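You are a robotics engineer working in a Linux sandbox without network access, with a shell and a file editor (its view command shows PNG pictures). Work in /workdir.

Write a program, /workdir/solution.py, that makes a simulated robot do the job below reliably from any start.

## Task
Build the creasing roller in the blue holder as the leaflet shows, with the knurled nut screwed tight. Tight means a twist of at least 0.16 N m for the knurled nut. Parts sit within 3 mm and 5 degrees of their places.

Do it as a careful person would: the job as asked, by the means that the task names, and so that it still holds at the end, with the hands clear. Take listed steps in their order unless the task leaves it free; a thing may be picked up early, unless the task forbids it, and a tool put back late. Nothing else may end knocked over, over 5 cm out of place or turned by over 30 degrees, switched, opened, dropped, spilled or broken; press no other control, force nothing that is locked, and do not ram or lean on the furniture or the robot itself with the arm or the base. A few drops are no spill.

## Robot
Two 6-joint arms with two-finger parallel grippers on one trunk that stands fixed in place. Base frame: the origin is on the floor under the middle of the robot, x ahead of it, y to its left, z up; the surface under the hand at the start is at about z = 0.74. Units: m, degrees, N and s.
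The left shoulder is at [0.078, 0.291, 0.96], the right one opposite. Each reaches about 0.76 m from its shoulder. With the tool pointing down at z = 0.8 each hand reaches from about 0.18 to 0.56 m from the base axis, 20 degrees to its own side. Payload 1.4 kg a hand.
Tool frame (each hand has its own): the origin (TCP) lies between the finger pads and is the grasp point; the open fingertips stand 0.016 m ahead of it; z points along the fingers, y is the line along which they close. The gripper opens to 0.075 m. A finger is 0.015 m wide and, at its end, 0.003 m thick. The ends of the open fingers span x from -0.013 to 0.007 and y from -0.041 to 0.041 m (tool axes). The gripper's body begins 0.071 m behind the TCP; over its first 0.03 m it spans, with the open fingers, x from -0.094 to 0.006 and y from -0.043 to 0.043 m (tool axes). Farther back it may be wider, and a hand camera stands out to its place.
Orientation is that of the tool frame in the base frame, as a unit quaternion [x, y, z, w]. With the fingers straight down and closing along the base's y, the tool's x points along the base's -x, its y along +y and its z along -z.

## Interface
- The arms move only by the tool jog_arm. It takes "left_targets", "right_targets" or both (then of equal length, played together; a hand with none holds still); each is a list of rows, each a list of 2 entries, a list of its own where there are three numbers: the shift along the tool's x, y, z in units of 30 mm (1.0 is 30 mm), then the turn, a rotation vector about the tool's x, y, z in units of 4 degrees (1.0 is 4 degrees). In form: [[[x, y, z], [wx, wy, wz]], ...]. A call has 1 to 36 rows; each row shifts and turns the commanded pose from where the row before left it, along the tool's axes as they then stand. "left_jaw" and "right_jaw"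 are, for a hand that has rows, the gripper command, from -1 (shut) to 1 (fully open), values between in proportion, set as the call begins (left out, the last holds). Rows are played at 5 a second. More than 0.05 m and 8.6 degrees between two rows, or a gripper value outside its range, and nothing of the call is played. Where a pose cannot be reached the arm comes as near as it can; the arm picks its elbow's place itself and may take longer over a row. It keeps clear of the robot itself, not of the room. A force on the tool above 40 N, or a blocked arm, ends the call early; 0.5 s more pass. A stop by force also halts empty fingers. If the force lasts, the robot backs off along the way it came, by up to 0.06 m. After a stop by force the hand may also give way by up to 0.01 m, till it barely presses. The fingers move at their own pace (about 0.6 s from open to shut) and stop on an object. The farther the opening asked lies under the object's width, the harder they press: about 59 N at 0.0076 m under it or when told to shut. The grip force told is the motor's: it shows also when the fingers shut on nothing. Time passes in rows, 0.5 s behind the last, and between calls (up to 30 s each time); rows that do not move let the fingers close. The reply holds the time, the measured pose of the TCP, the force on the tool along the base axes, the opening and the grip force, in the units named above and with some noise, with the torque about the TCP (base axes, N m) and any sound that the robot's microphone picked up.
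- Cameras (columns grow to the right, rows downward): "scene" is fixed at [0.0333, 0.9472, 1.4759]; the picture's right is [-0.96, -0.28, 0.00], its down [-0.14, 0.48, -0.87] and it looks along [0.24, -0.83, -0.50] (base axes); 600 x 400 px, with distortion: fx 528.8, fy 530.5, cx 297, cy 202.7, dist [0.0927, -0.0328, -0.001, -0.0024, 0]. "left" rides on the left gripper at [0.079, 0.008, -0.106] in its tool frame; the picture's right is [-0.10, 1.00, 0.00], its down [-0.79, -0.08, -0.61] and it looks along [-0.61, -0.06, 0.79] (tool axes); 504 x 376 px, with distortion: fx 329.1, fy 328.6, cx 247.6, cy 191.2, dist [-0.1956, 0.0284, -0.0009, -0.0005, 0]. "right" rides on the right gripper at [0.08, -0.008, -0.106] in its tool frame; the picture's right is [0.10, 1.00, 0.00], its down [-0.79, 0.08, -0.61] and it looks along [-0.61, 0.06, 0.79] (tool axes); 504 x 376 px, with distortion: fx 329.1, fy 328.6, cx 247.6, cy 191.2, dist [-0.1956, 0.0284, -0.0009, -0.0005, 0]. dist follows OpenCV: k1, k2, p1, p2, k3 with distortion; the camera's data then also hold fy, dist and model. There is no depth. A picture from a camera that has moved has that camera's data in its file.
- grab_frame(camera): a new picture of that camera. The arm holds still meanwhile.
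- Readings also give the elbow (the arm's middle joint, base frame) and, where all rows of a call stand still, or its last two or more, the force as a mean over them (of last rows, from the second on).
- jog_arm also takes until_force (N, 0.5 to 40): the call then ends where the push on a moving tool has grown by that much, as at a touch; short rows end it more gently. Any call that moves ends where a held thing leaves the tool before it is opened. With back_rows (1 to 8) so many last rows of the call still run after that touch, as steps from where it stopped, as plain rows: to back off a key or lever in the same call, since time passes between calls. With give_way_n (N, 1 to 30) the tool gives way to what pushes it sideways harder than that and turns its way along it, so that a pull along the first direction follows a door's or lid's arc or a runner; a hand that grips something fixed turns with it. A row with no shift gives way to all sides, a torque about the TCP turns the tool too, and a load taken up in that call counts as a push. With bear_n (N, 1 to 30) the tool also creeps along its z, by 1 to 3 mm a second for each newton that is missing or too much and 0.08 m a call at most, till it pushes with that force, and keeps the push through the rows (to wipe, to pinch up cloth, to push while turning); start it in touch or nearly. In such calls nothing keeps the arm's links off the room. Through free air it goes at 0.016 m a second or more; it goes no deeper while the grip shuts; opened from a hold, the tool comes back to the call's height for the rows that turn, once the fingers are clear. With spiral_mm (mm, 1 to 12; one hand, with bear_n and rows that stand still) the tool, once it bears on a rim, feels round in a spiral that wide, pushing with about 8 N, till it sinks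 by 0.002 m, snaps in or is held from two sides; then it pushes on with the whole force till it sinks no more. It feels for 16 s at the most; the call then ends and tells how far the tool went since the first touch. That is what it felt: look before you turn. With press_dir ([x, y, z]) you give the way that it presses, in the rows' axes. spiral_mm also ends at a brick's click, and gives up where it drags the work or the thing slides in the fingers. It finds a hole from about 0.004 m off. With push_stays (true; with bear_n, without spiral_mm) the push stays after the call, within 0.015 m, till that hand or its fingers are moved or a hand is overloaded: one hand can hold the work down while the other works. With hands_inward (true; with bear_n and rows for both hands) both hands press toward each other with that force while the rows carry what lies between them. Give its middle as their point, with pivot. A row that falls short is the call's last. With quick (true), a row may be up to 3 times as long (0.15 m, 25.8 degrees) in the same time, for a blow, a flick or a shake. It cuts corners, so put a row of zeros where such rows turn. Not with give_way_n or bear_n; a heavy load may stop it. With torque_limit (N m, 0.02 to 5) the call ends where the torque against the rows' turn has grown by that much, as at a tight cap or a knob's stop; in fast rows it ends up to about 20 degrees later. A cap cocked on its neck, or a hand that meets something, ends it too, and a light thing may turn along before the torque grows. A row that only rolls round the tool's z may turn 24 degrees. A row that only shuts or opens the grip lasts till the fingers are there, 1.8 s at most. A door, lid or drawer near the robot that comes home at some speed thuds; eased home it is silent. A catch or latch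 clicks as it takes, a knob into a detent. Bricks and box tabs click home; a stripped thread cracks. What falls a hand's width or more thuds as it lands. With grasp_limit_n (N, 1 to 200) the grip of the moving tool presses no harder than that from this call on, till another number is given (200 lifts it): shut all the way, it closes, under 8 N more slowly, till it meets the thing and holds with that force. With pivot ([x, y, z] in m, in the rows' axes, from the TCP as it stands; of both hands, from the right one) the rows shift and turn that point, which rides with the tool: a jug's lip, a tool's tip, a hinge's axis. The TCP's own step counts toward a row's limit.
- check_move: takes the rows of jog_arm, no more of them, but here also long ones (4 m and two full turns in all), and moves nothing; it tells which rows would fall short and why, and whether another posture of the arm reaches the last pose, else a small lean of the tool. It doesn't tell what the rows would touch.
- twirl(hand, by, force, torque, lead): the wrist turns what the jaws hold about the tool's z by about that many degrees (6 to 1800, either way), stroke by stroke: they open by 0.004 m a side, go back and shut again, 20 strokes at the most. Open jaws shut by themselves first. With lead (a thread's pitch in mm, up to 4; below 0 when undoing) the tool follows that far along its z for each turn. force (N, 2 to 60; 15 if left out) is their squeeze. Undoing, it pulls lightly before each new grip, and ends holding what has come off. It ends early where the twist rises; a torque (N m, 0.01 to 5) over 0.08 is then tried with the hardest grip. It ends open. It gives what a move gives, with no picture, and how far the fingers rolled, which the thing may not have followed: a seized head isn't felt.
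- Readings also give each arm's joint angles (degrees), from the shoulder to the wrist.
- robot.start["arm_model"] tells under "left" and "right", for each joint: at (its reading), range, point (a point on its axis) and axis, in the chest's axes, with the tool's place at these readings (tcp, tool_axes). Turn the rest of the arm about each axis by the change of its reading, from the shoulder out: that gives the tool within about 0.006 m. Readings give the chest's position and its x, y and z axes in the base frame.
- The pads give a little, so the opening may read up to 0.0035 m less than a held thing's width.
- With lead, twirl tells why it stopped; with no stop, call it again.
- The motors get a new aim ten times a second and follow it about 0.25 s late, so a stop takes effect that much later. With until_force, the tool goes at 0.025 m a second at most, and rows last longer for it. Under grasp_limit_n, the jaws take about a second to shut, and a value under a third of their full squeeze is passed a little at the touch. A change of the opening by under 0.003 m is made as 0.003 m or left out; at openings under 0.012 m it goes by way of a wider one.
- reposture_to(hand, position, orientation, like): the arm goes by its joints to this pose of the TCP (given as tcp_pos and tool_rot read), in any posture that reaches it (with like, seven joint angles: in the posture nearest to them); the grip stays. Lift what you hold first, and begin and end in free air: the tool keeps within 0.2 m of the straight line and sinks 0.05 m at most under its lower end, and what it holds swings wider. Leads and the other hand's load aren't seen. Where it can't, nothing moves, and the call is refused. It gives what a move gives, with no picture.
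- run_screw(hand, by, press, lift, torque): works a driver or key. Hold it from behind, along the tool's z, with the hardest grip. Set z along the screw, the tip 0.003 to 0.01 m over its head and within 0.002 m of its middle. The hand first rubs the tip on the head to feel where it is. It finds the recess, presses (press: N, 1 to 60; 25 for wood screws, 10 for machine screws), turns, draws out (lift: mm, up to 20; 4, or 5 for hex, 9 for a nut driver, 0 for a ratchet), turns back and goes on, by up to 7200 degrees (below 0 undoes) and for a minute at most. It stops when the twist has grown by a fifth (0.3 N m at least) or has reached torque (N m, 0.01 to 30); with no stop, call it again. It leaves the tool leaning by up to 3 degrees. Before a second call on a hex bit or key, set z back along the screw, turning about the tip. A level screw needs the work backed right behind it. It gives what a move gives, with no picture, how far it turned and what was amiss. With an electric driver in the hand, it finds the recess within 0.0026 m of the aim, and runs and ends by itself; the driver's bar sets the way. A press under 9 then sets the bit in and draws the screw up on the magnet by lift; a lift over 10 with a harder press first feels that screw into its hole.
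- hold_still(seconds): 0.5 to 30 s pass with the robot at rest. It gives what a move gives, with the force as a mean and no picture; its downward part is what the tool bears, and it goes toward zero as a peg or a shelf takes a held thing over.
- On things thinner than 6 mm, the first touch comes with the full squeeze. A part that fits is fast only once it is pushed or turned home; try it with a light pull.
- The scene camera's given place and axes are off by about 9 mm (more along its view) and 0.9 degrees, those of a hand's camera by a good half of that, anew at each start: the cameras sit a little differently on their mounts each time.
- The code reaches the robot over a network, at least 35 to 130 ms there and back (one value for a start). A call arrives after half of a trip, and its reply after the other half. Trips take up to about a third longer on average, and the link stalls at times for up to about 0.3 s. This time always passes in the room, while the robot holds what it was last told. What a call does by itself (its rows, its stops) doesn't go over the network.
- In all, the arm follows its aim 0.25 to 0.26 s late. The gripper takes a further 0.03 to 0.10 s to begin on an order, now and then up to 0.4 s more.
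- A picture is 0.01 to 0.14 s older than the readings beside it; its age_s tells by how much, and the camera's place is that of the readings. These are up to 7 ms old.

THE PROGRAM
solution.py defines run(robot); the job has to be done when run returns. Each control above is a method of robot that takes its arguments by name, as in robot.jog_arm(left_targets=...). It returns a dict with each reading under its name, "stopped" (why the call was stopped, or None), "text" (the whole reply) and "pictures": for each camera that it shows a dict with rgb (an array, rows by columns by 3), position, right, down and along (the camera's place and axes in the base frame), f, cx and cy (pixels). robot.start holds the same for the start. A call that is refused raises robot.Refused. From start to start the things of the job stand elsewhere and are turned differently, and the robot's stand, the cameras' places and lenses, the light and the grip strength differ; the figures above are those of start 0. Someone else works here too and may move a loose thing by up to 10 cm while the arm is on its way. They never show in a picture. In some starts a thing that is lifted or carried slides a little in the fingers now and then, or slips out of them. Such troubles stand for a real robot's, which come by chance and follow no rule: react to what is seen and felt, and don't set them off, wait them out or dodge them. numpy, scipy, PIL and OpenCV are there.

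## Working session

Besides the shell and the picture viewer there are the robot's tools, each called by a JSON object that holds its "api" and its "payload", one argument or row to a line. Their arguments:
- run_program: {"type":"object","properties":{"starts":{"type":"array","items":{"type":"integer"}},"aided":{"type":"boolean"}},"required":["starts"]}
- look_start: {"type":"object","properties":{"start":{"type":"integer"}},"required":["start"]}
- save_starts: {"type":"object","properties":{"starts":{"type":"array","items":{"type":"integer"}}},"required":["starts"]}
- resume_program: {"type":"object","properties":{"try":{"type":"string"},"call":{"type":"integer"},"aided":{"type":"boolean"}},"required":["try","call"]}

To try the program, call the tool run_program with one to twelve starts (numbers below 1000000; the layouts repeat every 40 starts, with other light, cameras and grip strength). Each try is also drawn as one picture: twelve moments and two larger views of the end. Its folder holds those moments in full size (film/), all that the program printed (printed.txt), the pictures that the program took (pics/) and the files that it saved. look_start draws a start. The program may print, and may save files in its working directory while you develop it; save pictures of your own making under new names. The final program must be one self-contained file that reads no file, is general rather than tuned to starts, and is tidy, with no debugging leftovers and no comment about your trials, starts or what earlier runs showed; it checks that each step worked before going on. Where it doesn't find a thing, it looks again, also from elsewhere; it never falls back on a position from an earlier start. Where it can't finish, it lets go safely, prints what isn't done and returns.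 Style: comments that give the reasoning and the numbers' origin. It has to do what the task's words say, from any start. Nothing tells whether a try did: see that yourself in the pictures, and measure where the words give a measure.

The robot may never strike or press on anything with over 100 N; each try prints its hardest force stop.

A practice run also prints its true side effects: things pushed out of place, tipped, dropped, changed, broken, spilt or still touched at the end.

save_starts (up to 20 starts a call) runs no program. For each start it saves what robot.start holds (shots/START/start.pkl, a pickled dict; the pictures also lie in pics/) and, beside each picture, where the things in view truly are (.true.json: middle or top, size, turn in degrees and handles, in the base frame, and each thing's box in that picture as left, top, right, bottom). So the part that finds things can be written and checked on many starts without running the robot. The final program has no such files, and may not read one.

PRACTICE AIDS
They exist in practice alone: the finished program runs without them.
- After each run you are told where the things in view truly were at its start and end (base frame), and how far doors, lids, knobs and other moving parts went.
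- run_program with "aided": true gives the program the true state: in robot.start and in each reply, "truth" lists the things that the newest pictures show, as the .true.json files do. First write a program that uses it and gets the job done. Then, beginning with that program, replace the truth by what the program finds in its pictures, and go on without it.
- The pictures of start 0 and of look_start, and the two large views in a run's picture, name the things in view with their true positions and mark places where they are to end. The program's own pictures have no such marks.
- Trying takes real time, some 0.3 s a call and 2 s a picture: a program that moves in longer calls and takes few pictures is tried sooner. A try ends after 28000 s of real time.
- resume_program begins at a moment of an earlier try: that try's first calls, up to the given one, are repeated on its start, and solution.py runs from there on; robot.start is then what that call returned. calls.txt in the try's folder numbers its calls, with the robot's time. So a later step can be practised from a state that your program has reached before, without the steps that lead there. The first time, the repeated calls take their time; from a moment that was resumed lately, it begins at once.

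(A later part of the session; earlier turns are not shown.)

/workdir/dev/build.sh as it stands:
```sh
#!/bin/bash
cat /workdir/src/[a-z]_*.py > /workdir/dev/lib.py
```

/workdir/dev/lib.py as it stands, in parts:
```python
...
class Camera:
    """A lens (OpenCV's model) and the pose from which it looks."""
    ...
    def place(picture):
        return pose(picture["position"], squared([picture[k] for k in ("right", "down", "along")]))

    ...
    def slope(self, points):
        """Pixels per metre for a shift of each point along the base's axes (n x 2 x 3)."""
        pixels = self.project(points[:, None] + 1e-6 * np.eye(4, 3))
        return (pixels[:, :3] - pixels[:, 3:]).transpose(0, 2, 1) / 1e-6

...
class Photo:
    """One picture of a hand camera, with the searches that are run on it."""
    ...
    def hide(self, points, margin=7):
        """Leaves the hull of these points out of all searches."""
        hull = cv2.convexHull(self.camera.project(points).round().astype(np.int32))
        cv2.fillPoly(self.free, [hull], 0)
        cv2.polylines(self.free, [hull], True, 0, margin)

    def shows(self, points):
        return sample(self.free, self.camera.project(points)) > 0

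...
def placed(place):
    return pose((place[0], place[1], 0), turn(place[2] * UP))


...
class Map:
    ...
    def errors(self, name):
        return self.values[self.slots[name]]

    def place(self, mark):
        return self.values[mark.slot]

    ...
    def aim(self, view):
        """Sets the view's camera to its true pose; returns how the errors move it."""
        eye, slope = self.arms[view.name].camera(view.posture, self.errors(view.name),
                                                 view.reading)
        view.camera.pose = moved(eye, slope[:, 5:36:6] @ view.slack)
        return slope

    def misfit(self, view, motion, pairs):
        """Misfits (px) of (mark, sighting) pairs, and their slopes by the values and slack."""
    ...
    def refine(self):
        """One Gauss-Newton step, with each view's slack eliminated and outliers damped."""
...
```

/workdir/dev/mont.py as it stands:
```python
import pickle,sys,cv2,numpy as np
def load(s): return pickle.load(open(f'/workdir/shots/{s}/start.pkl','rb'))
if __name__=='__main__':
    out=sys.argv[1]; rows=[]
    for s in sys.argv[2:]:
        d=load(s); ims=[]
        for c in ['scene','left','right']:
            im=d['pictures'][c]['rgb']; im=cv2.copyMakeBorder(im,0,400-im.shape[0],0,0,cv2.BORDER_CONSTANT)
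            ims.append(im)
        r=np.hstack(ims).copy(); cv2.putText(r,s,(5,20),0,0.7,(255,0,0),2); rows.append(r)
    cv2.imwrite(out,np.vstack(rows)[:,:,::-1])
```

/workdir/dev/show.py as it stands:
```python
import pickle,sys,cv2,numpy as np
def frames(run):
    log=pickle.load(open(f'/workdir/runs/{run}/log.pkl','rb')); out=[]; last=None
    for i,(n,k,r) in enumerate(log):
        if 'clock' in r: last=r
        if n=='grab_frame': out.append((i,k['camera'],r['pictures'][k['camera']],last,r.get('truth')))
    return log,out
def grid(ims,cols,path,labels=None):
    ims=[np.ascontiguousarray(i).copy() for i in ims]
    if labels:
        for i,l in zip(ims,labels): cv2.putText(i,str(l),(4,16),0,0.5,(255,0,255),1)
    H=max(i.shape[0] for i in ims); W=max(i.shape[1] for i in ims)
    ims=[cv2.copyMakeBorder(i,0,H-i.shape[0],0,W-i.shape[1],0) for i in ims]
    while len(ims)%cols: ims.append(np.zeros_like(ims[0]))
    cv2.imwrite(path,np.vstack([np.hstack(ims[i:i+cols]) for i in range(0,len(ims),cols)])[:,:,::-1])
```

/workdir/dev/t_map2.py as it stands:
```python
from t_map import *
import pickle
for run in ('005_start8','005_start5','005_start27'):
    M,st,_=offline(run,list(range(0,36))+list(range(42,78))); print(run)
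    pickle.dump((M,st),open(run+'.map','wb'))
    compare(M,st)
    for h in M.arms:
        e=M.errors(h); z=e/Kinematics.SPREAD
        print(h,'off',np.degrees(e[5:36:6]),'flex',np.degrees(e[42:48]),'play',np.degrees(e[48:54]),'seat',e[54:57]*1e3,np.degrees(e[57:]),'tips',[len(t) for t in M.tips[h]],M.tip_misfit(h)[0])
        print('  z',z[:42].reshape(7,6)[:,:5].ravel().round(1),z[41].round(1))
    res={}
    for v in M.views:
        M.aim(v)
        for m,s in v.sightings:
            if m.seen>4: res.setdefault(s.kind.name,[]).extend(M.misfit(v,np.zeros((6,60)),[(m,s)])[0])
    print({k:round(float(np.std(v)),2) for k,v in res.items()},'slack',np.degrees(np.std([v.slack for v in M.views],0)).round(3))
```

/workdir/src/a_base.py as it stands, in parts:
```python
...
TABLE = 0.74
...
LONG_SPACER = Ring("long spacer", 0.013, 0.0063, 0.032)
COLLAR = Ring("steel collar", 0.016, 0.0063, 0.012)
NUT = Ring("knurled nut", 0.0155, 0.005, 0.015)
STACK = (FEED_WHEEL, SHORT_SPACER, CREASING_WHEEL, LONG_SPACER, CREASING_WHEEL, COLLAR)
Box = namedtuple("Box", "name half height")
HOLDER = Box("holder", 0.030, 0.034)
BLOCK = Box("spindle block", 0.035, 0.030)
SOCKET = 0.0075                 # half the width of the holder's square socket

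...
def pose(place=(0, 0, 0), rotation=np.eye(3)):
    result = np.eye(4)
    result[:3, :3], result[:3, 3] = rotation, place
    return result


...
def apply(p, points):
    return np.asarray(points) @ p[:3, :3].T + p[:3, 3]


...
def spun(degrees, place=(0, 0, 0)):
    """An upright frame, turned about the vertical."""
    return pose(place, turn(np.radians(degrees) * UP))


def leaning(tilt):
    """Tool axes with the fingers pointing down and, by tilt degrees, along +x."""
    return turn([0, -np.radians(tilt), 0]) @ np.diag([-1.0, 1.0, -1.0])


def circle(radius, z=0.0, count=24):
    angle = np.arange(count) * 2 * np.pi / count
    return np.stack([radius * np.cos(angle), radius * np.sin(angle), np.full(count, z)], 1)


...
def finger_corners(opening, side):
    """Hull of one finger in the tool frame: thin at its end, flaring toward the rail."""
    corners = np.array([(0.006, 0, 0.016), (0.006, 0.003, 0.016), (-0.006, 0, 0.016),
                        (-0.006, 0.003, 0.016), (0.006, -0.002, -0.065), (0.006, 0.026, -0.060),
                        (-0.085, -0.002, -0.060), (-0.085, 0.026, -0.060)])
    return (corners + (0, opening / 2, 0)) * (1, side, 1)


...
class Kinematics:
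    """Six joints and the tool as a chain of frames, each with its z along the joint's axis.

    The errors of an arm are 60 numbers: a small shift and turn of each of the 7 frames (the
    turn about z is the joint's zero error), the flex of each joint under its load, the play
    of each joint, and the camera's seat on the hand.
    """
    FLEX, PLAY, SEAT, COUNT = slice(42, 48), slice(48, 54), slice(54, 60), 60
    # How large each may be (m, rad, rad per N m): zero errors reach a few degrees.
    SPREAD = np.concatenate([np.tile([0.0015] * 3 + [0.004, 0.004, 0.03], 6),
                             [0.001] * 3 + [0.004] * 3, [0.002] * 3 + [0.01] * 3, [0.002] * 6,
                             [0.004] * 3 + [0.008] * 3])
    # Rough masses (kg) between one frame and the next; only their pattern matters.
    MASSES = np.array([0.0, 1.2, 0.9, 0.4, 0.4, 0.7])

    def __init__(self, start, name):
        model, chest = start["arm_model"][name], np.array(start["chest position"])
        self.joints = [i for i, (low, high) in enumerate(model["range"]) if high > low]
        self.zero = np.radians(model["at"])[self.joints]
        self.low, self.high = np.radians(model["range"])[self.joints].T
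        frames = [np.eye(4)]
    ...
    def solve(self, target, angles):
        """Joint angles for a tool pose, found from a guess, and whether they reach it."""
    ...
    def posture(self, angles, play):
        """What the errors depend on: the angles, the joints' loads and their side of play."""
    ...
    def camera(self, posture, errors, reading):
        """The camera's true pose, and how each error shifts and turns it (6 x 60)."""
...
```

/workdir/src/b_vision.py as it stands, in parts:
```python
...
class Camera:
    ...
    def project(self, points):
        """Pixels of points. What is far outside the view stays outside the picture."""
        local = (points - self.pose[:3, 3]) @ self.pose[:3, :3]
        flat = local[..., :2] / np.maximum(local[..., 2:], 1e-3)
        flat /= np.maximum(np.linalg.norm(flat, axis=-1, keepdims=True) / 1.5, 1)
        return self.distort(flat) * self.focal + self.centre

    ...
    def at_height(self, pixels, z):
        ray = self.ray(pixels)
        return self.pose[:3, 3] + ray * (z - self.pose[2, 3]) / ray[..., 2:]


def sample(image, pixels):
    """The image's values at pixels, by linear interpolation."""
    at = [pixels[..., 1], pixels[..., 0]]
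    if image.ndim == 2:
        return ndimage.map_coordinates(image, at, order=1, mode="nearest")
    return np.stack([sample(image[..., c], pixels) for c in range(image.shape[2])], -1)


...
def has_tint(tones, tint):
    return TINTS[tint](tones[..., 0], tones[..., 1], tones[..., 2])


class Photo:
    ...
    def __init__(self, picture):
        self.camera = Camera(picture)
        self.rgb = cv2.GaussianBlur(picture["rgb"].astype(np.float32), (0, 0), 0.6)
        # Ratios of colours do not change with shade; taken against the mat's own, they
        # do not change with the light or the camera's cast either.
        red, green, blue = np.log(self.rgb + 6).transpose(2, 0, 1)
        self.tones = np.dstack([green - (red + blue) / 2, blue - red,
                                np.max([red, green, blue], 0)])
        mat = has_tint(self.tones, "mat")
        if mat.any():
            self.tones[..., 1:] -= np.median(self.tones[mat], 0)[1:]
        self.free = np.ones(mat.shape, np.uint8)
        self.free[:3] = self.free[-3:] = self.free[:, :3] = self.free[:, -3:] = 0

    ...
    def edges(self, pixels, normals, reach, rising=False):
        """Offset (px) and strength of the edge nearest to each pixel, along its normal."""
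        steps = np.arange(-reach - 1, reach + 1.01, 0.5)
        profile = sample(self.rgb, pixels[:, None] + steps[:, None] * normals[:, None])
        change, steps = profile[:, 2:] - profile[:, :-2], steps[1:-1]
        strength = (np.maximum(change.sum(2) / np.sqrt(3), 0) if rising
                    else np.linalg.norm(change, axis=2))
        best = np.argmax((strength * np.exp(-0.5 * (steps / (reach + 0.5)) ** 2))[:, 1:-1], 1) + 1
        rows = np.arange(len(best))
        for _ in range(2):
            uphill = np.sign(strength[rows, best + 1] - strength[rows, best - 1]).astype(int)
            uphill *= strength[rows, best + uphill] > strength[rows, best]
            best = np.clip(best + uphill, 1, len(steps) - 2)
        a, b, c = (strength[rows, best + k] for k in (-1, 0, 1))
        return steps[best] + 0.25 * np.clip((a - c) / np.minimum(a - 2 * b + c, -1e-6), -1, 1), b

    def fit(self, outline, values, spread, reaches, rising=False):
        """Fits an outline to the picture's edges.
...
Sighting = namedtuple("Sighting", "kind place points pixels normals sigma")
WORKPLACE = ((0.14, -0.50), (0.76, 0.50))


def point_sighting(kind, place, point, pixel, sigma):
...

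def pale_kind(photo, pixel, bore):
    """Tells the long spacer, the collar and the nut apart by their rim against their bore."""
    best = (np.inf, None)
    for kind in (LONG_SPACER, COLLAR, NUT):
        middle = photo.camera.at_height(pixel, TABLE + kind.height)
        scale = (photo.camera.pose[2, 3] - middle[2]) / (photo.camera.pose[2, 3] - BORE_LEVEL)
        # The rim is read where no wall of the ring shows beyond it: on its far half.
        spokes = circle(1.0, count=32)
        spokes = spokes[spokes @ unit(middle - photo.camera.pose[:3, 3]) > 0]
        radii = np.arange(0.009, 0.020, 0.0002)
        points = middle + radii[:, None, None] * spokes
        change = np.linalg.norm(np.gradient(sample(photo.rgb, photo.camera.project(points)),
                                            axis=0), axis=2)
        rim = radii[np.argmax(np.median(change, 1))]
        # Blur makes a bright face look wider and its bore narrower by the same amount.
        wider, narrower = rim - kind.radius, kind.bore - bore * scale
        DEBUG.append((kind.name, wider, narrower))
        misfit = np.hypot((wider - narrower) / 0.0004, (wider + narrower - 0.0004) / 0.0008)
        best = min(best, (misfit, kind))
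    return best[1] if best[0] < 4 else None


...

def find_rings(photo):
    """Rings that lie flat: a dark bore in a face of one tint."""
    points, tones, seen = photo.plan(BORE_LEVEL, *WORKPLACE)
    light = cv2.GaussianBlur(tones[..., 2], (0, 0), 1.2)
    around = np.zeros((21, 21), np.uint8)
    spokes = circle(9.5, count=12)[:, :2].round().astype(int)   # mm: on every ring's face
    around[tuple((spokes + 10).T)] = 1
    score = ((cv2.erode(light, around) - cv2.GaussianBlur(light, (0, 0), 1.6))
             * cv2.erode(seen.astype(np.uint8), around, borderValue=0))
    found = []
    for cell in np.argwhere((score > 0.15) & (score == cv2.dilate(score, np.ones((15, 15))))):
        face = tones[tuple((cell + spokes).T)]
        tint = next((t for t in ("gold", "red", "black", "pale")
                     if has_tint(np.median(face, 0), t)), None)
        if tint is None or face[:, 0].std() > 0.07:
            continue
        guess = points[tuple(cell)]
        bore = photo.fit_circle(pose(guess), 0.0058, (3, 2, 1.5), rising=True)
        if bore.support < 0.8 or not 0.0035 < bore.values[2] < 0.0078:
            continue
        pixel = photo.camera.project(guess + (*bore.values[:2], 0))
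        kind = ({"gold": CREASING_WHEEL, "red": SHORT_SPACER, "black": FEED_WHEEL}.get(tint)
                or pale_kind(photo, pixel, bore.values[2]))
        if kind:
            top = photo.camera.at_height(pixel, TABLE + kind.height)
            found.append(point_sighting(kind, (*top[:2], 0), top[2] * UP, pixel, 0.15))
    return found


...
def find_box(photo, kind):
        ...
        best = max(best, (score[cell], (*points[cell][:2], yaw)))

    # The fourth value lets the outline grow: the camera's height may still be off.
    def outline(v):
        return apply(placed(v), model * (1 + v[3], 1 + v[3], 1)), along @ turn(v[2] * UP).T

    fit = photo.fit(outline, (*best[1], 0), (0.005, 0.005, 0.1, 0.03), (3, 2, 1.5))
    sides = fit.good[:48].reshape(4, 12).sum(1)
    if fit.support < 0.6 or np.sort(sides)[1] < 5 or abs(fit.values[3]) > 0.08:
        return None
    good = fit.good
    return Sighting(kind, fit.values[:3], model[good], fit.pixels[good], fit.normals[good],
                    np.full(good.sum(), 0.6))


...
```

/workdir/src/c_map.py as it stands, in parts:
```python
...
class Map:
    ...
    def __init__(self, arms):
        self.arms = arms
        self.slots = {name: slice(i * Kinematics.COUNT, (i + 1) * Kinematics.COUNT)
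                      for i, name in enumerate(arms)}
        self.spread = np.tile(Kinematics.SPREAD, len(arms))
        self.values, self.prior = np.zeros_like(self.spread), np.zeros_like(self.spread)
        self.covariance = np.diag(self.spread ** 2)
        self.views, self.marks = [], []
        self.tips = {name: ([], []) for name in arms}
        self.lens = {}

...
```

View /workdir/v/a.png

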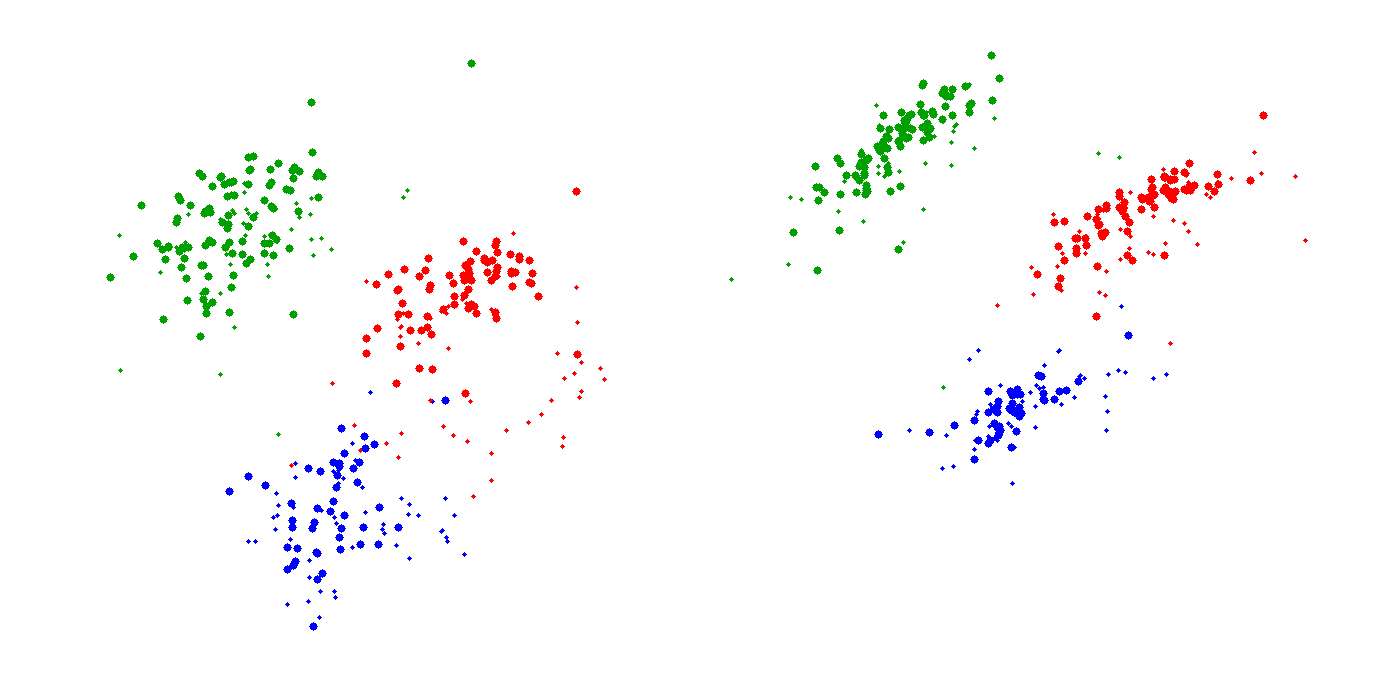

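```bash
cd /workdir/src; python3 - <<'EOF'
s=open('a_base.py').read()
s=s.replace("0.0063,","0.0064,").replace('"knurled nut", 0.0155, 0.005,','"knurled nut", 0.015, 0.00535,')
old=s[s.index("    # How large each may be"):s.index("    # Rough masses")]
new='''    # What each usually is and how far it may be from that (m, rad, rad per N m), as
    # measured on these arms. The wrist's zero errors reach some degrees.
    USUAL = np.concatenate([np.zeros(42), np.radians([0, 0.04, 0.03, 0.33, 0.85, 0]),
                            np.radians([-0.11, -0.02, -0.01, 0, -0.04, -0.02]), np.zeros(6)])
    SPREAD = np.concatenate([
        np.c_[np.outer([0.003] + [0.001] * 6, [1, 1, 1]),
              np.radians(np.outer([1.0] + [0.25] * 6, [1, 1])),
              np.radians([0.8, 0.8, 0.8, 2.2, 2.2, 2.5, 0.25])].ravel(),
        np.radians([0.05, 0.05, 0.05, 0.2, 0.4, 0.2]), np.radians([0.06] + [0.03] * 5),
        [0.005] * 3 + [0.008] * 3])
'''
s=s.replace(old,new); open('a_base.py','w').write(s)

s=open('b_vision.py').read()
s=s.replace('''        self.rgb = cv2.GaussianBlur(picture["rgb"].astype(np.float32), (0, 0), 0.6)
''','''        rgb = picture["rgb"].astype(np.float32)
        # Edges are read in linear light, where blur doesn't push them toward the dark side.
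        self.linear = cv2.GaussianBlur((rgb / 255) ** 2.2, (0, 0), 0.6)
''').replace("np.log(self.rgb + 6)","np.log(cv2.GaussianBlur(rgb, (0, 0), 0.6) + 6)")
s=s.replace('''        profile = sample(self.rgb, pixels[:, None] + steps[:, None] * normals[:, None])
''','''        profile = sample(self.linear, pixels[:, None] + steps[:, None] * normals[:, None])
        profile *= 116 / (profile.mean((1, 2), keepdims=True) + 1e-3) ** 0.55   # in grey levels
''')
old=s[s.index("def pale_kind"):s.index("def find_rings")]
new='''def pale_kind(photo, pixel, bore):
    """Tells the long spacer, the collar and the nut apart by the size of rim and bore."""
    eye, middle = photo.camera.pose[:3, 3], photo.camera.at_height(pixel, BORE_LEVEL)
    # The rim is read where no wall of the ring shows beyond it: on its far half.
    spokes = circle(1.0, count=32)
    spokes = spokes[spokes @ (middle - eye) > 0]
    radii = np.arange(0.010, 0.020, 0.0001)
    profile = sample(photo.linear, photo.camera.project(middle + radii[:, None, None] * spokes))
    change = np.median(np.linalg.norm(np.gradient(profile, axis=0), axis=2), 1)
    rim = radii[np.argmax(ndimage.gaussian_filter1d(change, 3))]
    # Their ratio is good to 3 % from any distance, the size itself to 4 %.
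    misfits = []
    for kind in (LONG_SPACER, COLLAR, NUT):
        scale = (eye[2] - TABLE - kind.height) / (eye[2] - BORE_LEVEL)
        misfits.append((np.hypot(np.log(rim / bore * kind.bore / kind.radius) / 0.03,
                                 np.log(bore * scale / kind.bore) / 0.04), kind))
    (best, kind), (second, _) = sorted(misfits)[:2]
    return kind if best < min(3.5, second - 1.5) else None


'''
s=s.replace(old,new).replace('''WORKPLACE = ((0.14, -0.50), (0.76, 0.50))
''','''WORKPLACE = ((0.14, -0.50), (0.76, 0.50))
BORE_LEVEL = TABLE + 0.017      # about the top of most rings
''')
s=s.replace('''        guess = points[tuple(cell)]
''','''        guess = points[tuple(cell)]
        # The spindle's flange looks like a ring too, but it has no mat round it.
        beyond = sample(photo.tones, photo.camera.project(guess + circle(0.029)))
        if has_tint(beyond, "mat").mean() < 0.25:
            continue
''')
s=s.replace("    if fit.support < 0.6 or np.sort(sides)[1] < 5 or abs(fit.values[3]) > 0.08:",
"    if fit.support < 0.6 or np.sort(sides)[int(kind is HOLDER)] < 5 or abs(fit.values[3]) > 0.08:")
s=s.replace("np.full(good.sum(), 0.6))","np.full(good.sum(), 0.45))").replace("pixel, 0.15))","pixel, 0.13))")
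open('b_vision.py','w').write(s)
s=open('c_map.py').read()
s=s.replace("        self.values, self.prior = np.zeros_like(self.spread), np.zeros_like(self.spread)\n","        self.prior = np.tile(Kinematics.USUAL, len(arms))\n        self.values = self.prior.copy()\n")
open('c_map.py','w').write(s)
EOF
../dev/build.sh; cd ../dev; python3 t_map2.py
```

```text
005_start8
0 creasing wheel 48 False [265.66   2.59] 0.0 err [-7.34 -6.41]
1 long spacer 67 False [ 418.94 -162.71] 0.0 err [-9.06 -9.71]
2 steel collar 65 False [432.97  15.54] 0.0 err [-6.03 -8.46]
3 feed wheel 59 False [ 516.59 -111.55] 0.0 err [ -7.41 -10.55]
4 holder 72 False [378.82 -58.02] -0.9 err [0. 0.]
5 spindle block 1 False [329.17  91.23] -17.3 err [-13.83 -30.77]
6 creasing wheel 62 False [ 278.85 -112.32] 0.0 err [-9.15 -7.32]
7 spindle block 18 False [336.87 115.86] -17.4 err [-6.13 -6.14]
8 short spacer 34 False [ 223.91 -169.96] 0.0 err [-10.09  -5.96]
9 knurled nut 26 False [ 302.82 -298.14] 0.0 err [-12.18  -8.14]
scale 0.9939646603586098 rot 0.8641432763382649 res [0.36 0.9  1.03 1.33 0.64 1.73 0.45 1.13]
left off [ 0.45  0.86  0.29  0.77 -1.56  4.34] flex [0.   0.04 0.04 0.24 1.25 0.  ] play [-0.08 -0.01  0.01  0.01 -0.03 -0.02] seat [-4.27 -1.11 -0.88] [0.23 0.16 0.16] tips [33, 30] [-0.06  0.07  0.11 -0.07]
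  z [-1.5  0.1 -0.6  1.4 -0.2  0.9 -0.2  0.1 -0.2  0.2  0.6 -1.1  0.1  0.1 -0.1  1.7  0.   0.1 -0.3  0.2 -0.1  0.3  0.4 -0.1  0.1 -0.   0.6  0.9  0.8  0.9  0.6  0.9 -0.9
 -0.1  0.2] -0.3
right off [ 0.02  0.58 -0.2   3.1   2.11  0.15] flex [0.   0.02 0.03 0.39 1.34 0.  ] play [-0.1  -0.02 -0.   -0.02 -0.05 -0.02] seat [ 3.85 -1.08  2.43] [-0.27 -0.03 -0.19] tips [25, 22] [-0.11 -0.03  0.1   0.02]
  z [-1.5 -0.3 -1.  -0.8 -0.4  0.1  0.3 -0.1  0.4 -0.   0.5 -0.7 -0.1  0.3  0.9  1.1 -0.2 -0.1  0.2  0.8 -0.1 -0.   0.3  0.1  0.2 -0.8  0.4 -1.  -0.2  0.3  0.9 -0.3 -1.
  0.2 -0.3] 0.1
{'creasing wheel': 0.07, 'long spacer': 0.07, 'steel collar': 0.07, 'feed wheel': 0.08, 'holder': 0.23, 'spindle block': 0.21, 'short spacer': 0.07, 'knurled nut': 0.12} slack [0.04 0.01 0.01 0.01 0.02 0.02]
005_start5
0 feed wheel 36 False [305.37 104.72] 0.0 err [-0.63  1.72]
1 creasing wheel 49 False [ 423.43 -178.46] 0.0 err [ 0.43 -0.46]
2 steel collar 69 False [449.17  42.24] 0.0 err [1.17 1.24]
3 long spacer 71 False [435.83 -72.24] 0.0 err [0.83 0.76]
4 knurled nut 52 False [ 494.45 -203.34] 0.0 err [ 1.45 -0.34]
5 holder 72 False [387.13   1.25] 0.1 err [0. 0.]
6 spindle block 42 False [446.11 120.55] -12.3 err [0.11 2.55]
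7 creasing wheel 34 False [242.51  19.03] 0.0 err [-0.49  1.03]
8 short spacer 27 False [ 248.85 -113.21] 0.0 err [-0.15 -0.21]
9 spindle block 1 False [438.96 122.2 ] -12.4 err [-7.04  4.2 ]
scale 0.992400751547542 rot -0.10437076317878444 res [1.29 1.34 1.03 0.44 1.56 1.65 0.88 0.99]
left off [-0.34 -0.08 -0.31  1.39 -0.97  1.74] flex [ 0.    0.05  0.05  0.34  1.17 -0.  ] play [-0.12 -0.01 -0.01  0.01 -0.04 -0.03] seat [-6.97  0.13  8.52] [0.33 0.13 0.03] tips [27, 21] [-0.11 -0.01  0.12 -0.  ]
  z [-1.8 -0.4  0.6  0.7 -0.2  0.7  0.2  0.1 -0.3 -0.1  0.5 -1.7  0.1  0.1 -0.2  2.  -0.6  0.1  0.1  0.1 -0.1  0.3  0.2 -0.1 -0.7 -0.5  0.1  0.9 -0.5  0.3  1.1  0.2 -0.9
 -0.4  0.3] -0.1
right off [ 0.09  0.46  0.03 -0.12 -0.68  2.31] flex [0.   0.05 0.04 0.4  1.32 0.  ] play [-0.09 -0.02 -0.01 -0.02 -0.05 -0.03] seat [-1.11 -1.4   4.05] [-0.25  0.52 -0.02] tips [24, 25] [-0.08 -0.08  0.1   0.08]
  z [-1.6  0.3  0.1 -1.4  0.1  0.3 -0.  -0.1 -0.  -0.1  0.3 -0.7 -0.1  0.5  0.1  1.2  0.1 -0.1 -0.3  0.4 -0.1  0.4 -0.3  0.   0.6  0.2 -0.5 -0.8 -0.1 -0.1  0.8  0.5 -0.8
 -1.1 -0.3] 0.0
{'feed wheel': 0.08, 'creasing wheel': 0.07, 'steel collar': 0.06, 'long spacer': 0.07, 'knurled nut': 0.08, 'holder': 0.24, 'spindle block': 0.18, 'short spacer': 0.07} slack [0.03 0.01 0.02 0.02 0.03 0.01]
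005_start27
0 creasing wheel 29 False [207.44 227.24] 0.0 err [1.44 4.24]
1 long spacer 70 False [331.01  76.23] 0.0 err [3.01 4.23]
2 knurled nut 51 False [346.07 203.58] 0.0 err [2.07 4.58]
3 steel collar 39 False [ 508.78 -109.05] 0.0 err [5.78 3.95]
4 holder 62 False [390.85   4.25] 0.4 err [0. 0.]
5 spindle block 57 False [471.62 152.82] -17.6 err [3.62 4.82]
6 short spacer 50 False [310.24  15.39] 0.0 err [3.24 3.39]
7 creasing wheel 31 False [ 401.79 -166.87] 0.0 err [4.79 3.13]
8 feed wheel 34 False [305.69 -56.15] 0.0 err [3.69 2.85]
9 spindle block 1 False [446.95 160.4 ] -16.6 err [-21.05  12.4 ]
scale 0.9939571028705321 rot -0.3543469529055925 res [1.55 0.56 0.86 1.63 0.87 0.43 1.03 0.8 ]
left off [-0.59 -0.28 -0.03  0.29 -0.58 -2.98] flex [ 0.    0.05  0.04  0.39  1.19 -0.  ] play [-0.12 -0.03 -0.   -0.   -0.04 -0.01] seat [ 2.2  -3.14  9.93] [-0.28  0.15  0.19] tips [25, 23] [-0.06  0.03  0.06 -0.02]
  z [-0.3 -0.4 -0.   0.5 -0.1  0.8 -0.  -0.1  0.2 -0.2  0.1 -0.8 -0.1  0.2 -0.1  1.1 -0.1 -0.1  0.1  0.4  0.1  0.1  0.1 -0.  -0.3  1.  -0.6  0.5  0.1  0.2  0.2  0.3 -0.5
 -0.1 -0.4] 0.1
right off [ 0.04  0.25 -0.22 -1.36 -1.64 -1.48] flex [0.   0.06 0.04 0.34 1.29 0.  ] play [-0.12 -0.01 -0.    0.01 -0.03 -0.01] seat [ 2.   -1.05  5.63] [-0.27  0.42 -0.27] tips [26, 21] [-0.14 -0.11  0.11  0.09]
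  z [-0.3  0.4 -0.1 -1.   0.2  0.8  0.  -0.   0.2 -0.   0.6 -1.2 -0.   0.3  0.4  1.3  0.  -0.  -0.1  0.3 -0.   0.1  0.  -0.1 -0.1 -0.6  0.4 -1.2  0.   0.   1.3 -0.8 -1.2
 -0.6 -0.2] 0.1
{'creasing wheel': 0.06, 'long spacer': 0.07, 'knurled nut': 0.06, 'steel collar': 0.07, 'holder': 0.25, 'spindle block': 0.16, 'short spacer': 0.06, 'feed wheel': 0.06} slack [0.03 0.01 0.01 0.01 0.02 0.01]
```

```bash
cd /workdir/dev; cat > t_geom.py <<'EOF'
from t_map import *
import pickle
for run in ('005_start8','005_start5','005_start27'):
    M,st=pickle.load(open(run+'.map','rb')); T=[t for t in st['truth'] if 'size' in t]
    for m in M.marks:
        if isinstance(m.kind,Ring):
            t=min([t for t in T if t['name']==m.kind.name],key=lambda t:np.linalg.norm(M.place(m)[:2]-t['centre'][:2]))
            M.prior[m.slot][:2]=t['centre'][:2]; M.spread[m.slot][:2]=0.0003
    for v in M.views:
        v.sightings[:]=[(m,s if isinstance(m.kind,Ring) else s._replace(sigma=s.sigma*10)) for m,s in v.sightings]
    for i in range(8): M.refine()
    print(run)
    for h in M.arms:
        e=M.errors(h); z=(e-Kinematics.USUAL)/Kinematics.SPREAD
        print(h,'off',np.degrees(e[5:36:6]),'flex',np.degrees(e[42:48]),'base',e[:3]*1e3,np.degrees(e[3:5]),'seat',e[54:57]*1e3)
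        print('  z',z[:42].reshape(7,6)[:,:5].ravel().round(1),z[41].round(1))
    for m in M.marks:
        if m.seen<5: continue
        A=[];b=[]
        for v in M.views:
            mo=M.aim(v)
            for mm,s in v.sightings:
                if mm is m:
                    e,sl,_=M.misfit(v,mo,[(m,s)]); P=placed(M.place(m)); X=apply(P,s.points); bp=np.einsum('ni,nij->nj',s.normals,v.camera.slope(X))
                    r=abs(s.points[:,:2]).max(1); out=(np.sign(s.points)*(abs(abs(s.points)-r[:,None])<1e-6))@P[:3,:3].T; g=(bp*out).sum(1)
                    A.append(np.c_[sl[:,m.slot],bp[:,2],g*(r>0.01),g*(r<0.01)]); b.append(e)
        A=np.vstack(A); b=np.concatenate(b); x=np.linalg.lstsq(A,b,rcond=1e-9)[0]; print('  ',m.kind.name,'dz,half,socket',x[3:]*1e3,b.std().round(2),(b-A@x).std().round(2))
EOF
python3 t_geom.py
```

```text
005_start8
left off [-0.46  0.84  0.23  0.8  -1.59  4.3 ] flex [0.   0.04 0.04 0.25 1.28 0.  ] base [-5.56 -2.8  -0.69] [ 1.29 -0.25] seat [-4.31 -1.23 -0.88]
  z [-1.9 -0.9 -0.2  1.3 -0.2  0.5 -0.1  0.   0.  -0.2  0.2  0.   0.   0.1  0.1  0.6  0.   0.  -0.4  0.3 -0.  -0.1  0.3 -0.2  0.  -0.3  0.2  1.   0.7  0.8  0.3  1.  -1.
 -0.1  0.1] -0.4
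right off [ 0.73  0.45 -0.2   3.16  2.09  0.12] flex [0.   0.02 0.03 0.42 1.31 0.  ] base [  0.04 -13.41  -3.63] [-0.74 -0.34] seat [ 3.84 -1.05  2.47]
  z [ 0.  -4.5 -1.2 -0.7 -0.3  0.   0.4 -0.   0.3 -0.3  0.2  0.1 -0.   0.3  0.6  0.4 -0.2  0.   0.2  0.6  0.  -0.1  0.3  0.1  0.1 -0.8  0.4 -1.  -0.1  0.3  0.3 -0.5 -1.
  0.2 -0.3] 0.1
   creasing wheel dz,half,socket [0.01 0.   0.  ] 0.06 0.06
   long spacer dz,half,socket [-0.02  0.    0.  ] 0.06 0.06
   steel collar dz,half,socket [0.01 0.   0.  ] 0.07 0.07
   feed wheel dz,half,socket [0.01 0.   0.  ] 0.07 0.07
   holder dz,half,socket [-0.3  -0.18  0.13] 0.27 0.21
   creasing wheel dz,half,socket [-0.  0.  0.] 0.05 0.05
   spindle block dz,half,socket [-0.59  0.03  0.  ] 0.26 0.24
   short spacer dz,half,socket [-0.  0.  0.] 0.06 0.06
   knurled nut dz,half,socket [0.1 0.  0. ] 0.11 0.11
005_start5
left off [-0.32 -0.03 -0.26  1.32 -1.    1.8 ] flex [ 0.    0.05  0.04  0.35  1.17 -0.  ] base [-3.51 -2.67  2.87] [ 0.79 -0.21] seat [-6.88 -0.01  8.52]
  z [-1.2 -0.9  1.   0.8 -0.2  0.6  0.3  0.1 -0.3 -0.1  0.2 -0.5  0.1  0.3 -0.2  1.1 -0.3  0.1  0.1  0.3 -0.1  0.2  0.3 -0.2 -0.6 -0.8  0.1  0.9 -0.3  0.1  0.6  0.3 -0.9
 -0.3  0.2] -0.1
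right off [-0.11  0.43  0.14 -0.22 -0.64  2.35] flex [0.   0.05 0.03 0.37 1.23 0.  ] base [-3.37 -0.32 -0.93] [-1.37  0.16] seat [-1.23 -1.46  4.06]
  z [-1.1 -0.1 -0.3 -1.4  0.2 -0.2  0.1 -0.   0.   0.  -0.   0.7 -0.   0.4 -0.2  0.   0.1 -0.  -0.1  0.2 -0.  -0.  -0.3  0.1  0.3 -0.1 -0.3 -1.1 -0.1 -0.   0.2  0.3 -1.1
 -1.1 -0.4] 0.0
   feed wheel dz,half,socket [-0.02  0.    0.  ] 0.06 0.06
   creasing wheel dz,half,socket [0.03 0.   0.  ] 0.06 0.06
   steel collar dz,half,socket [-0.  0.  0.] 0.05 0.05
   long spacer dz,half,socket [0.01 0.   0.  ] 0.06 0.05
   knurled nut dz,half,socket [-0.03  0.    0.  ] 0.07 0.07
   holder dz,half,socket [-0.28 -0.25  0.15] 0.31 0.22
   spindle block dz,half,socket [-0.25 -0.08  0.  ] 0.2 0.19
   creasing wheel dz,half,socket [0.03 0.   0.  ] 0.06 0.06
   short spacer dz,half,socket [-0.1  0.   0. ] 0.06 0.06
005_start27
left off [-0.2  -0.23 -0.07  0.29 -0.49 -2.93] flex [ 0.    0.04  0.04  0.44  1.28 -0.  ] base [ 2.52 -0.86  0.07] [ 0.46 -0.16] seat [ 2.25 -3.19  9.94]
  z [ 0.8 -0.3  0.   0.5 -0.2  0.5  0.   0.1 -0.  -0.1 -0.2  0.5  0.1  0.1 -0.2  0.1 -0.   0.1 -0.   0.3 -0.1  0.1  0.1 -0.  -0.3  0.5 -0.3  0.6  0.1  0.1 -0.3  0.2 -0.6
 -0.1 -0.5] 0.1
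right off [-0.33  0.26 -0.14 -1.44 -1.58 -1.43] flex [0.   0.06 0.03 0.37 1.35 0.  ] base [-1.49  5.41 -1.  ] [-0.98  0.2 ] seat [ 2.   -1.04  5.68]
  z [-0.5  1.8 -0.3 -1.   0.2  0.4  0.1  0.   0.3  0.1  0.2 -0.1  0.   0.4  0.2  0.3  0.   0.  -0.   0.4  0.  -0.2 -0.1 -0.  -0.4 -0.7  0.3 -1.   0.   0.   0.7 -0.9 -1.
 -0.6 -0.2] 0.1
   creasing wheel dz,half,socket [0.01 0.   0.  ] 0.05 0.05
   long spacer dz,half,socket [0.02 0.   0.  ] 0.05 0.05
   knurled nut dz,half,socket [-0.  0.  0.] 0.05 0.05
   steel collar dz,half,socket [0.01 0.   0.  ] 0.06 0.06
   holder dz,half,socket [-0.28 -0.21  0.14] 0.3 0.24
   spindle block dz,half,socket [-0.25 -0.13  0.  ] 0.19 0.17
   short spacer dz,half,socket [-0.03  0.    0.  ] 0.05 0.05
   creasing wheel dz,half,socket [0. 0. 0.] 0.05 0.05
   feed wheel dz,half,socket [0.05 0.   0.  ] 0.05 0.05
```

```bash
cd /workdir/src; python3 - <<'EOF'
s=open('a_base.py').read()
s=s.replace('Box("holder", 0.030, 0.034)','Box("holder", 0.0298, 0.0337)').replace('Box("spindle block", 0.035, 0.030)','Box("spindle block", 0.0349, 0.0297)').replace("SOCKET = 0.0075 ","SOCKET = 0.0076 ")
s=s.replace("0.33, 0.85, 0]","0.35, 1.25, 0]").replace("[0.003] + [0.001] * 6","[0.005] + [0.001] * 6").replace("0.05, 0.2, 0.4, 0.2]","0.05, 0.15, 0.3, 0.15]")
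open('a_base.py','w').write(s)
EOF
../dev/build.sh; cd ../dev; cat > t_survey.py <<'EOF'
import sys; sys.path.insert(0,'/workdir/dev')
from lib import *
from mont import load
st=load(0); K=Kinematics(st,'left'); pic=st['pictures']['left']
rng=np.random.default_rng(0)
G=np.array([(x,y,0.757) for x in np.arange(0.18,0.69,0.02) for y in np.arange(-0.14,0.43,0.02)])
w=np.where(G[:,1]<-0.03,0.4,1)*np.where(G[:,0]>0.66,0.5,1)
C=[]
for x,y,z,yaw,tilt in product((0.24,0.28,0.32,0.36,0.40,0.44,0.48),(0.0,0.06,0.12,0.18,0.24,0.30,0.36),(0.97,),range(-90,91,15),(-20,-10,0,10,20,30)):
    T=spun(yaw,(x,y,z))@pose(rotation=leaning(tilt))
    eye=T@K.seat
    if eye[0,3]<0.19: continue
    q,ok=K.solve(T,K.zero)
    if not ok or q[2]<np.radians(38) or min((q-K.low).min(),(K.high-q).min())<np.radians(10): continue
    ph=Photo.__new__(Photo); ph.camera=Camera(pic); ph.camera.pose=eye; ph.free=np.ones((376,504),np.uint8); ph.free[:15]=ph.free[-15:]=ph.free[:,:15]=ph.free[:,-15:]=0
    for s in(-1,1): ph.hide(apply(T,finger_corners(0.075,s)),30)
    ph.hide(apply(T,list(product((0.006,-0.09),(-0.07,0.07),(-0.062,-0.1)))),20)
    d=np.linalg.norm(G-eye[:3,3],axis=1); vis=ph.shows(G)&(d<0.5)&((eye[2,3]-0.757)/d>0.6)
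    po=K.posture(q,np.zeros(6)); _,mo=K.camera(po,K.USUAL,eye)
    C.append(((x,y,yaw,tilt),vis,q,mo))
print(len(C))
V=np.array([c[1] for c in C]); val=np.array([0,3,5,6,6.4,6.6,6.7,6.7,6.7,6.7,6.7,6.7])
centre=(abs(G[:,0]-0.42)<0.1)&(abs(G[:,1]-0.02)<0.12)
def info(c):
    W=np.diag([1/0.0006]*3+[1/0.002]*3)@c[3]*Kinematics.SPREAD; return W.T@W*min(1,c[1].sum()/250)
I=[info(c) for c in C]
sel=[]
def best(others):
    cnt=V[others].sum(0) if others else np.zeros(len(G),int); cov=(val[cnt+V]*w).sum(1)/w.sum()
    H=np.eye(60)+sum(I[i] for i in others); top=np.argsort(-cov)[:500]
    sc=[cov[i]+0.008*np.linalg.slogdet(H+I[i])[1]+0.05*V[i][centre].mean() for i in top]; return top[int(np.argmax(sc))]
for n in range(7): sel.append(best(sel))
for it in range(14): k=it%7; sel[k]=best(sel[:k]+sel[k+1:])
for i in sel: print(C[i][0],V[i].sum(),round(V[i][centre].mean(),2),np.degrees(C[i][2]).round())
cnt=V[sel].sum(0).reshape(26,-1); print('\n'.join(''.join(map(str,r[::-1])) for r in cnt[::-1]))
EOF
python3 t_survey.py
```

```text
1633
(0.44, 0.24, 90, -20) 296 0.01 [-6. 25. 81. 75. 70. 84.]
(0.44, 0.18, -15, 10) 301 0.74 [17. 29. 69. 72. 90.  2.]
(0.28, 0.18, -15, 0) 342 0.55 [ 27.   5. 102.  73.  90.  12.]
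(0.32, 0.12, 45, 0) 328 0.75 [27. 12. 94. 74. 90. 72.]
(0.4, 0.36, -90, -10) 291 0.13 [  2.  15.  92.  73. 100. -88.]
(0.4, 0.12, -75, 10) 297 0.92 [ 29.  26.  74.  73.  83. -45.]
(0.4, 0.0, 75, -20) 283 0.85 [ 29.  32.  71.  71.  71. 105.]
11112221222232233223332210000
11122333222233333223322221100
22222333222343333333422211111
22222233322323333333333211111
22222223333223332333333111111
22222223442224442333232222211
22222233333233443442233322221
12333333233333443444423322232
34445543333334553444433333333
33455533333344444554434443333
33444433333355444555544443333
33344443334566656555444444333
33334444333456666555444444321
33333444333455566554444444221
33333334433555545554444432321
33333333444445545444444333321
22222222244444434433334333322
22222222244444434332333322111
22222222344444434322333322111
22233323333333334223333332111
22222223333333322333333332110
22222332223333323333333332210
22223333222224323333333332111
22233333322232223333333321111
12333333323322212333333321110
12233333343222212223333311110
```

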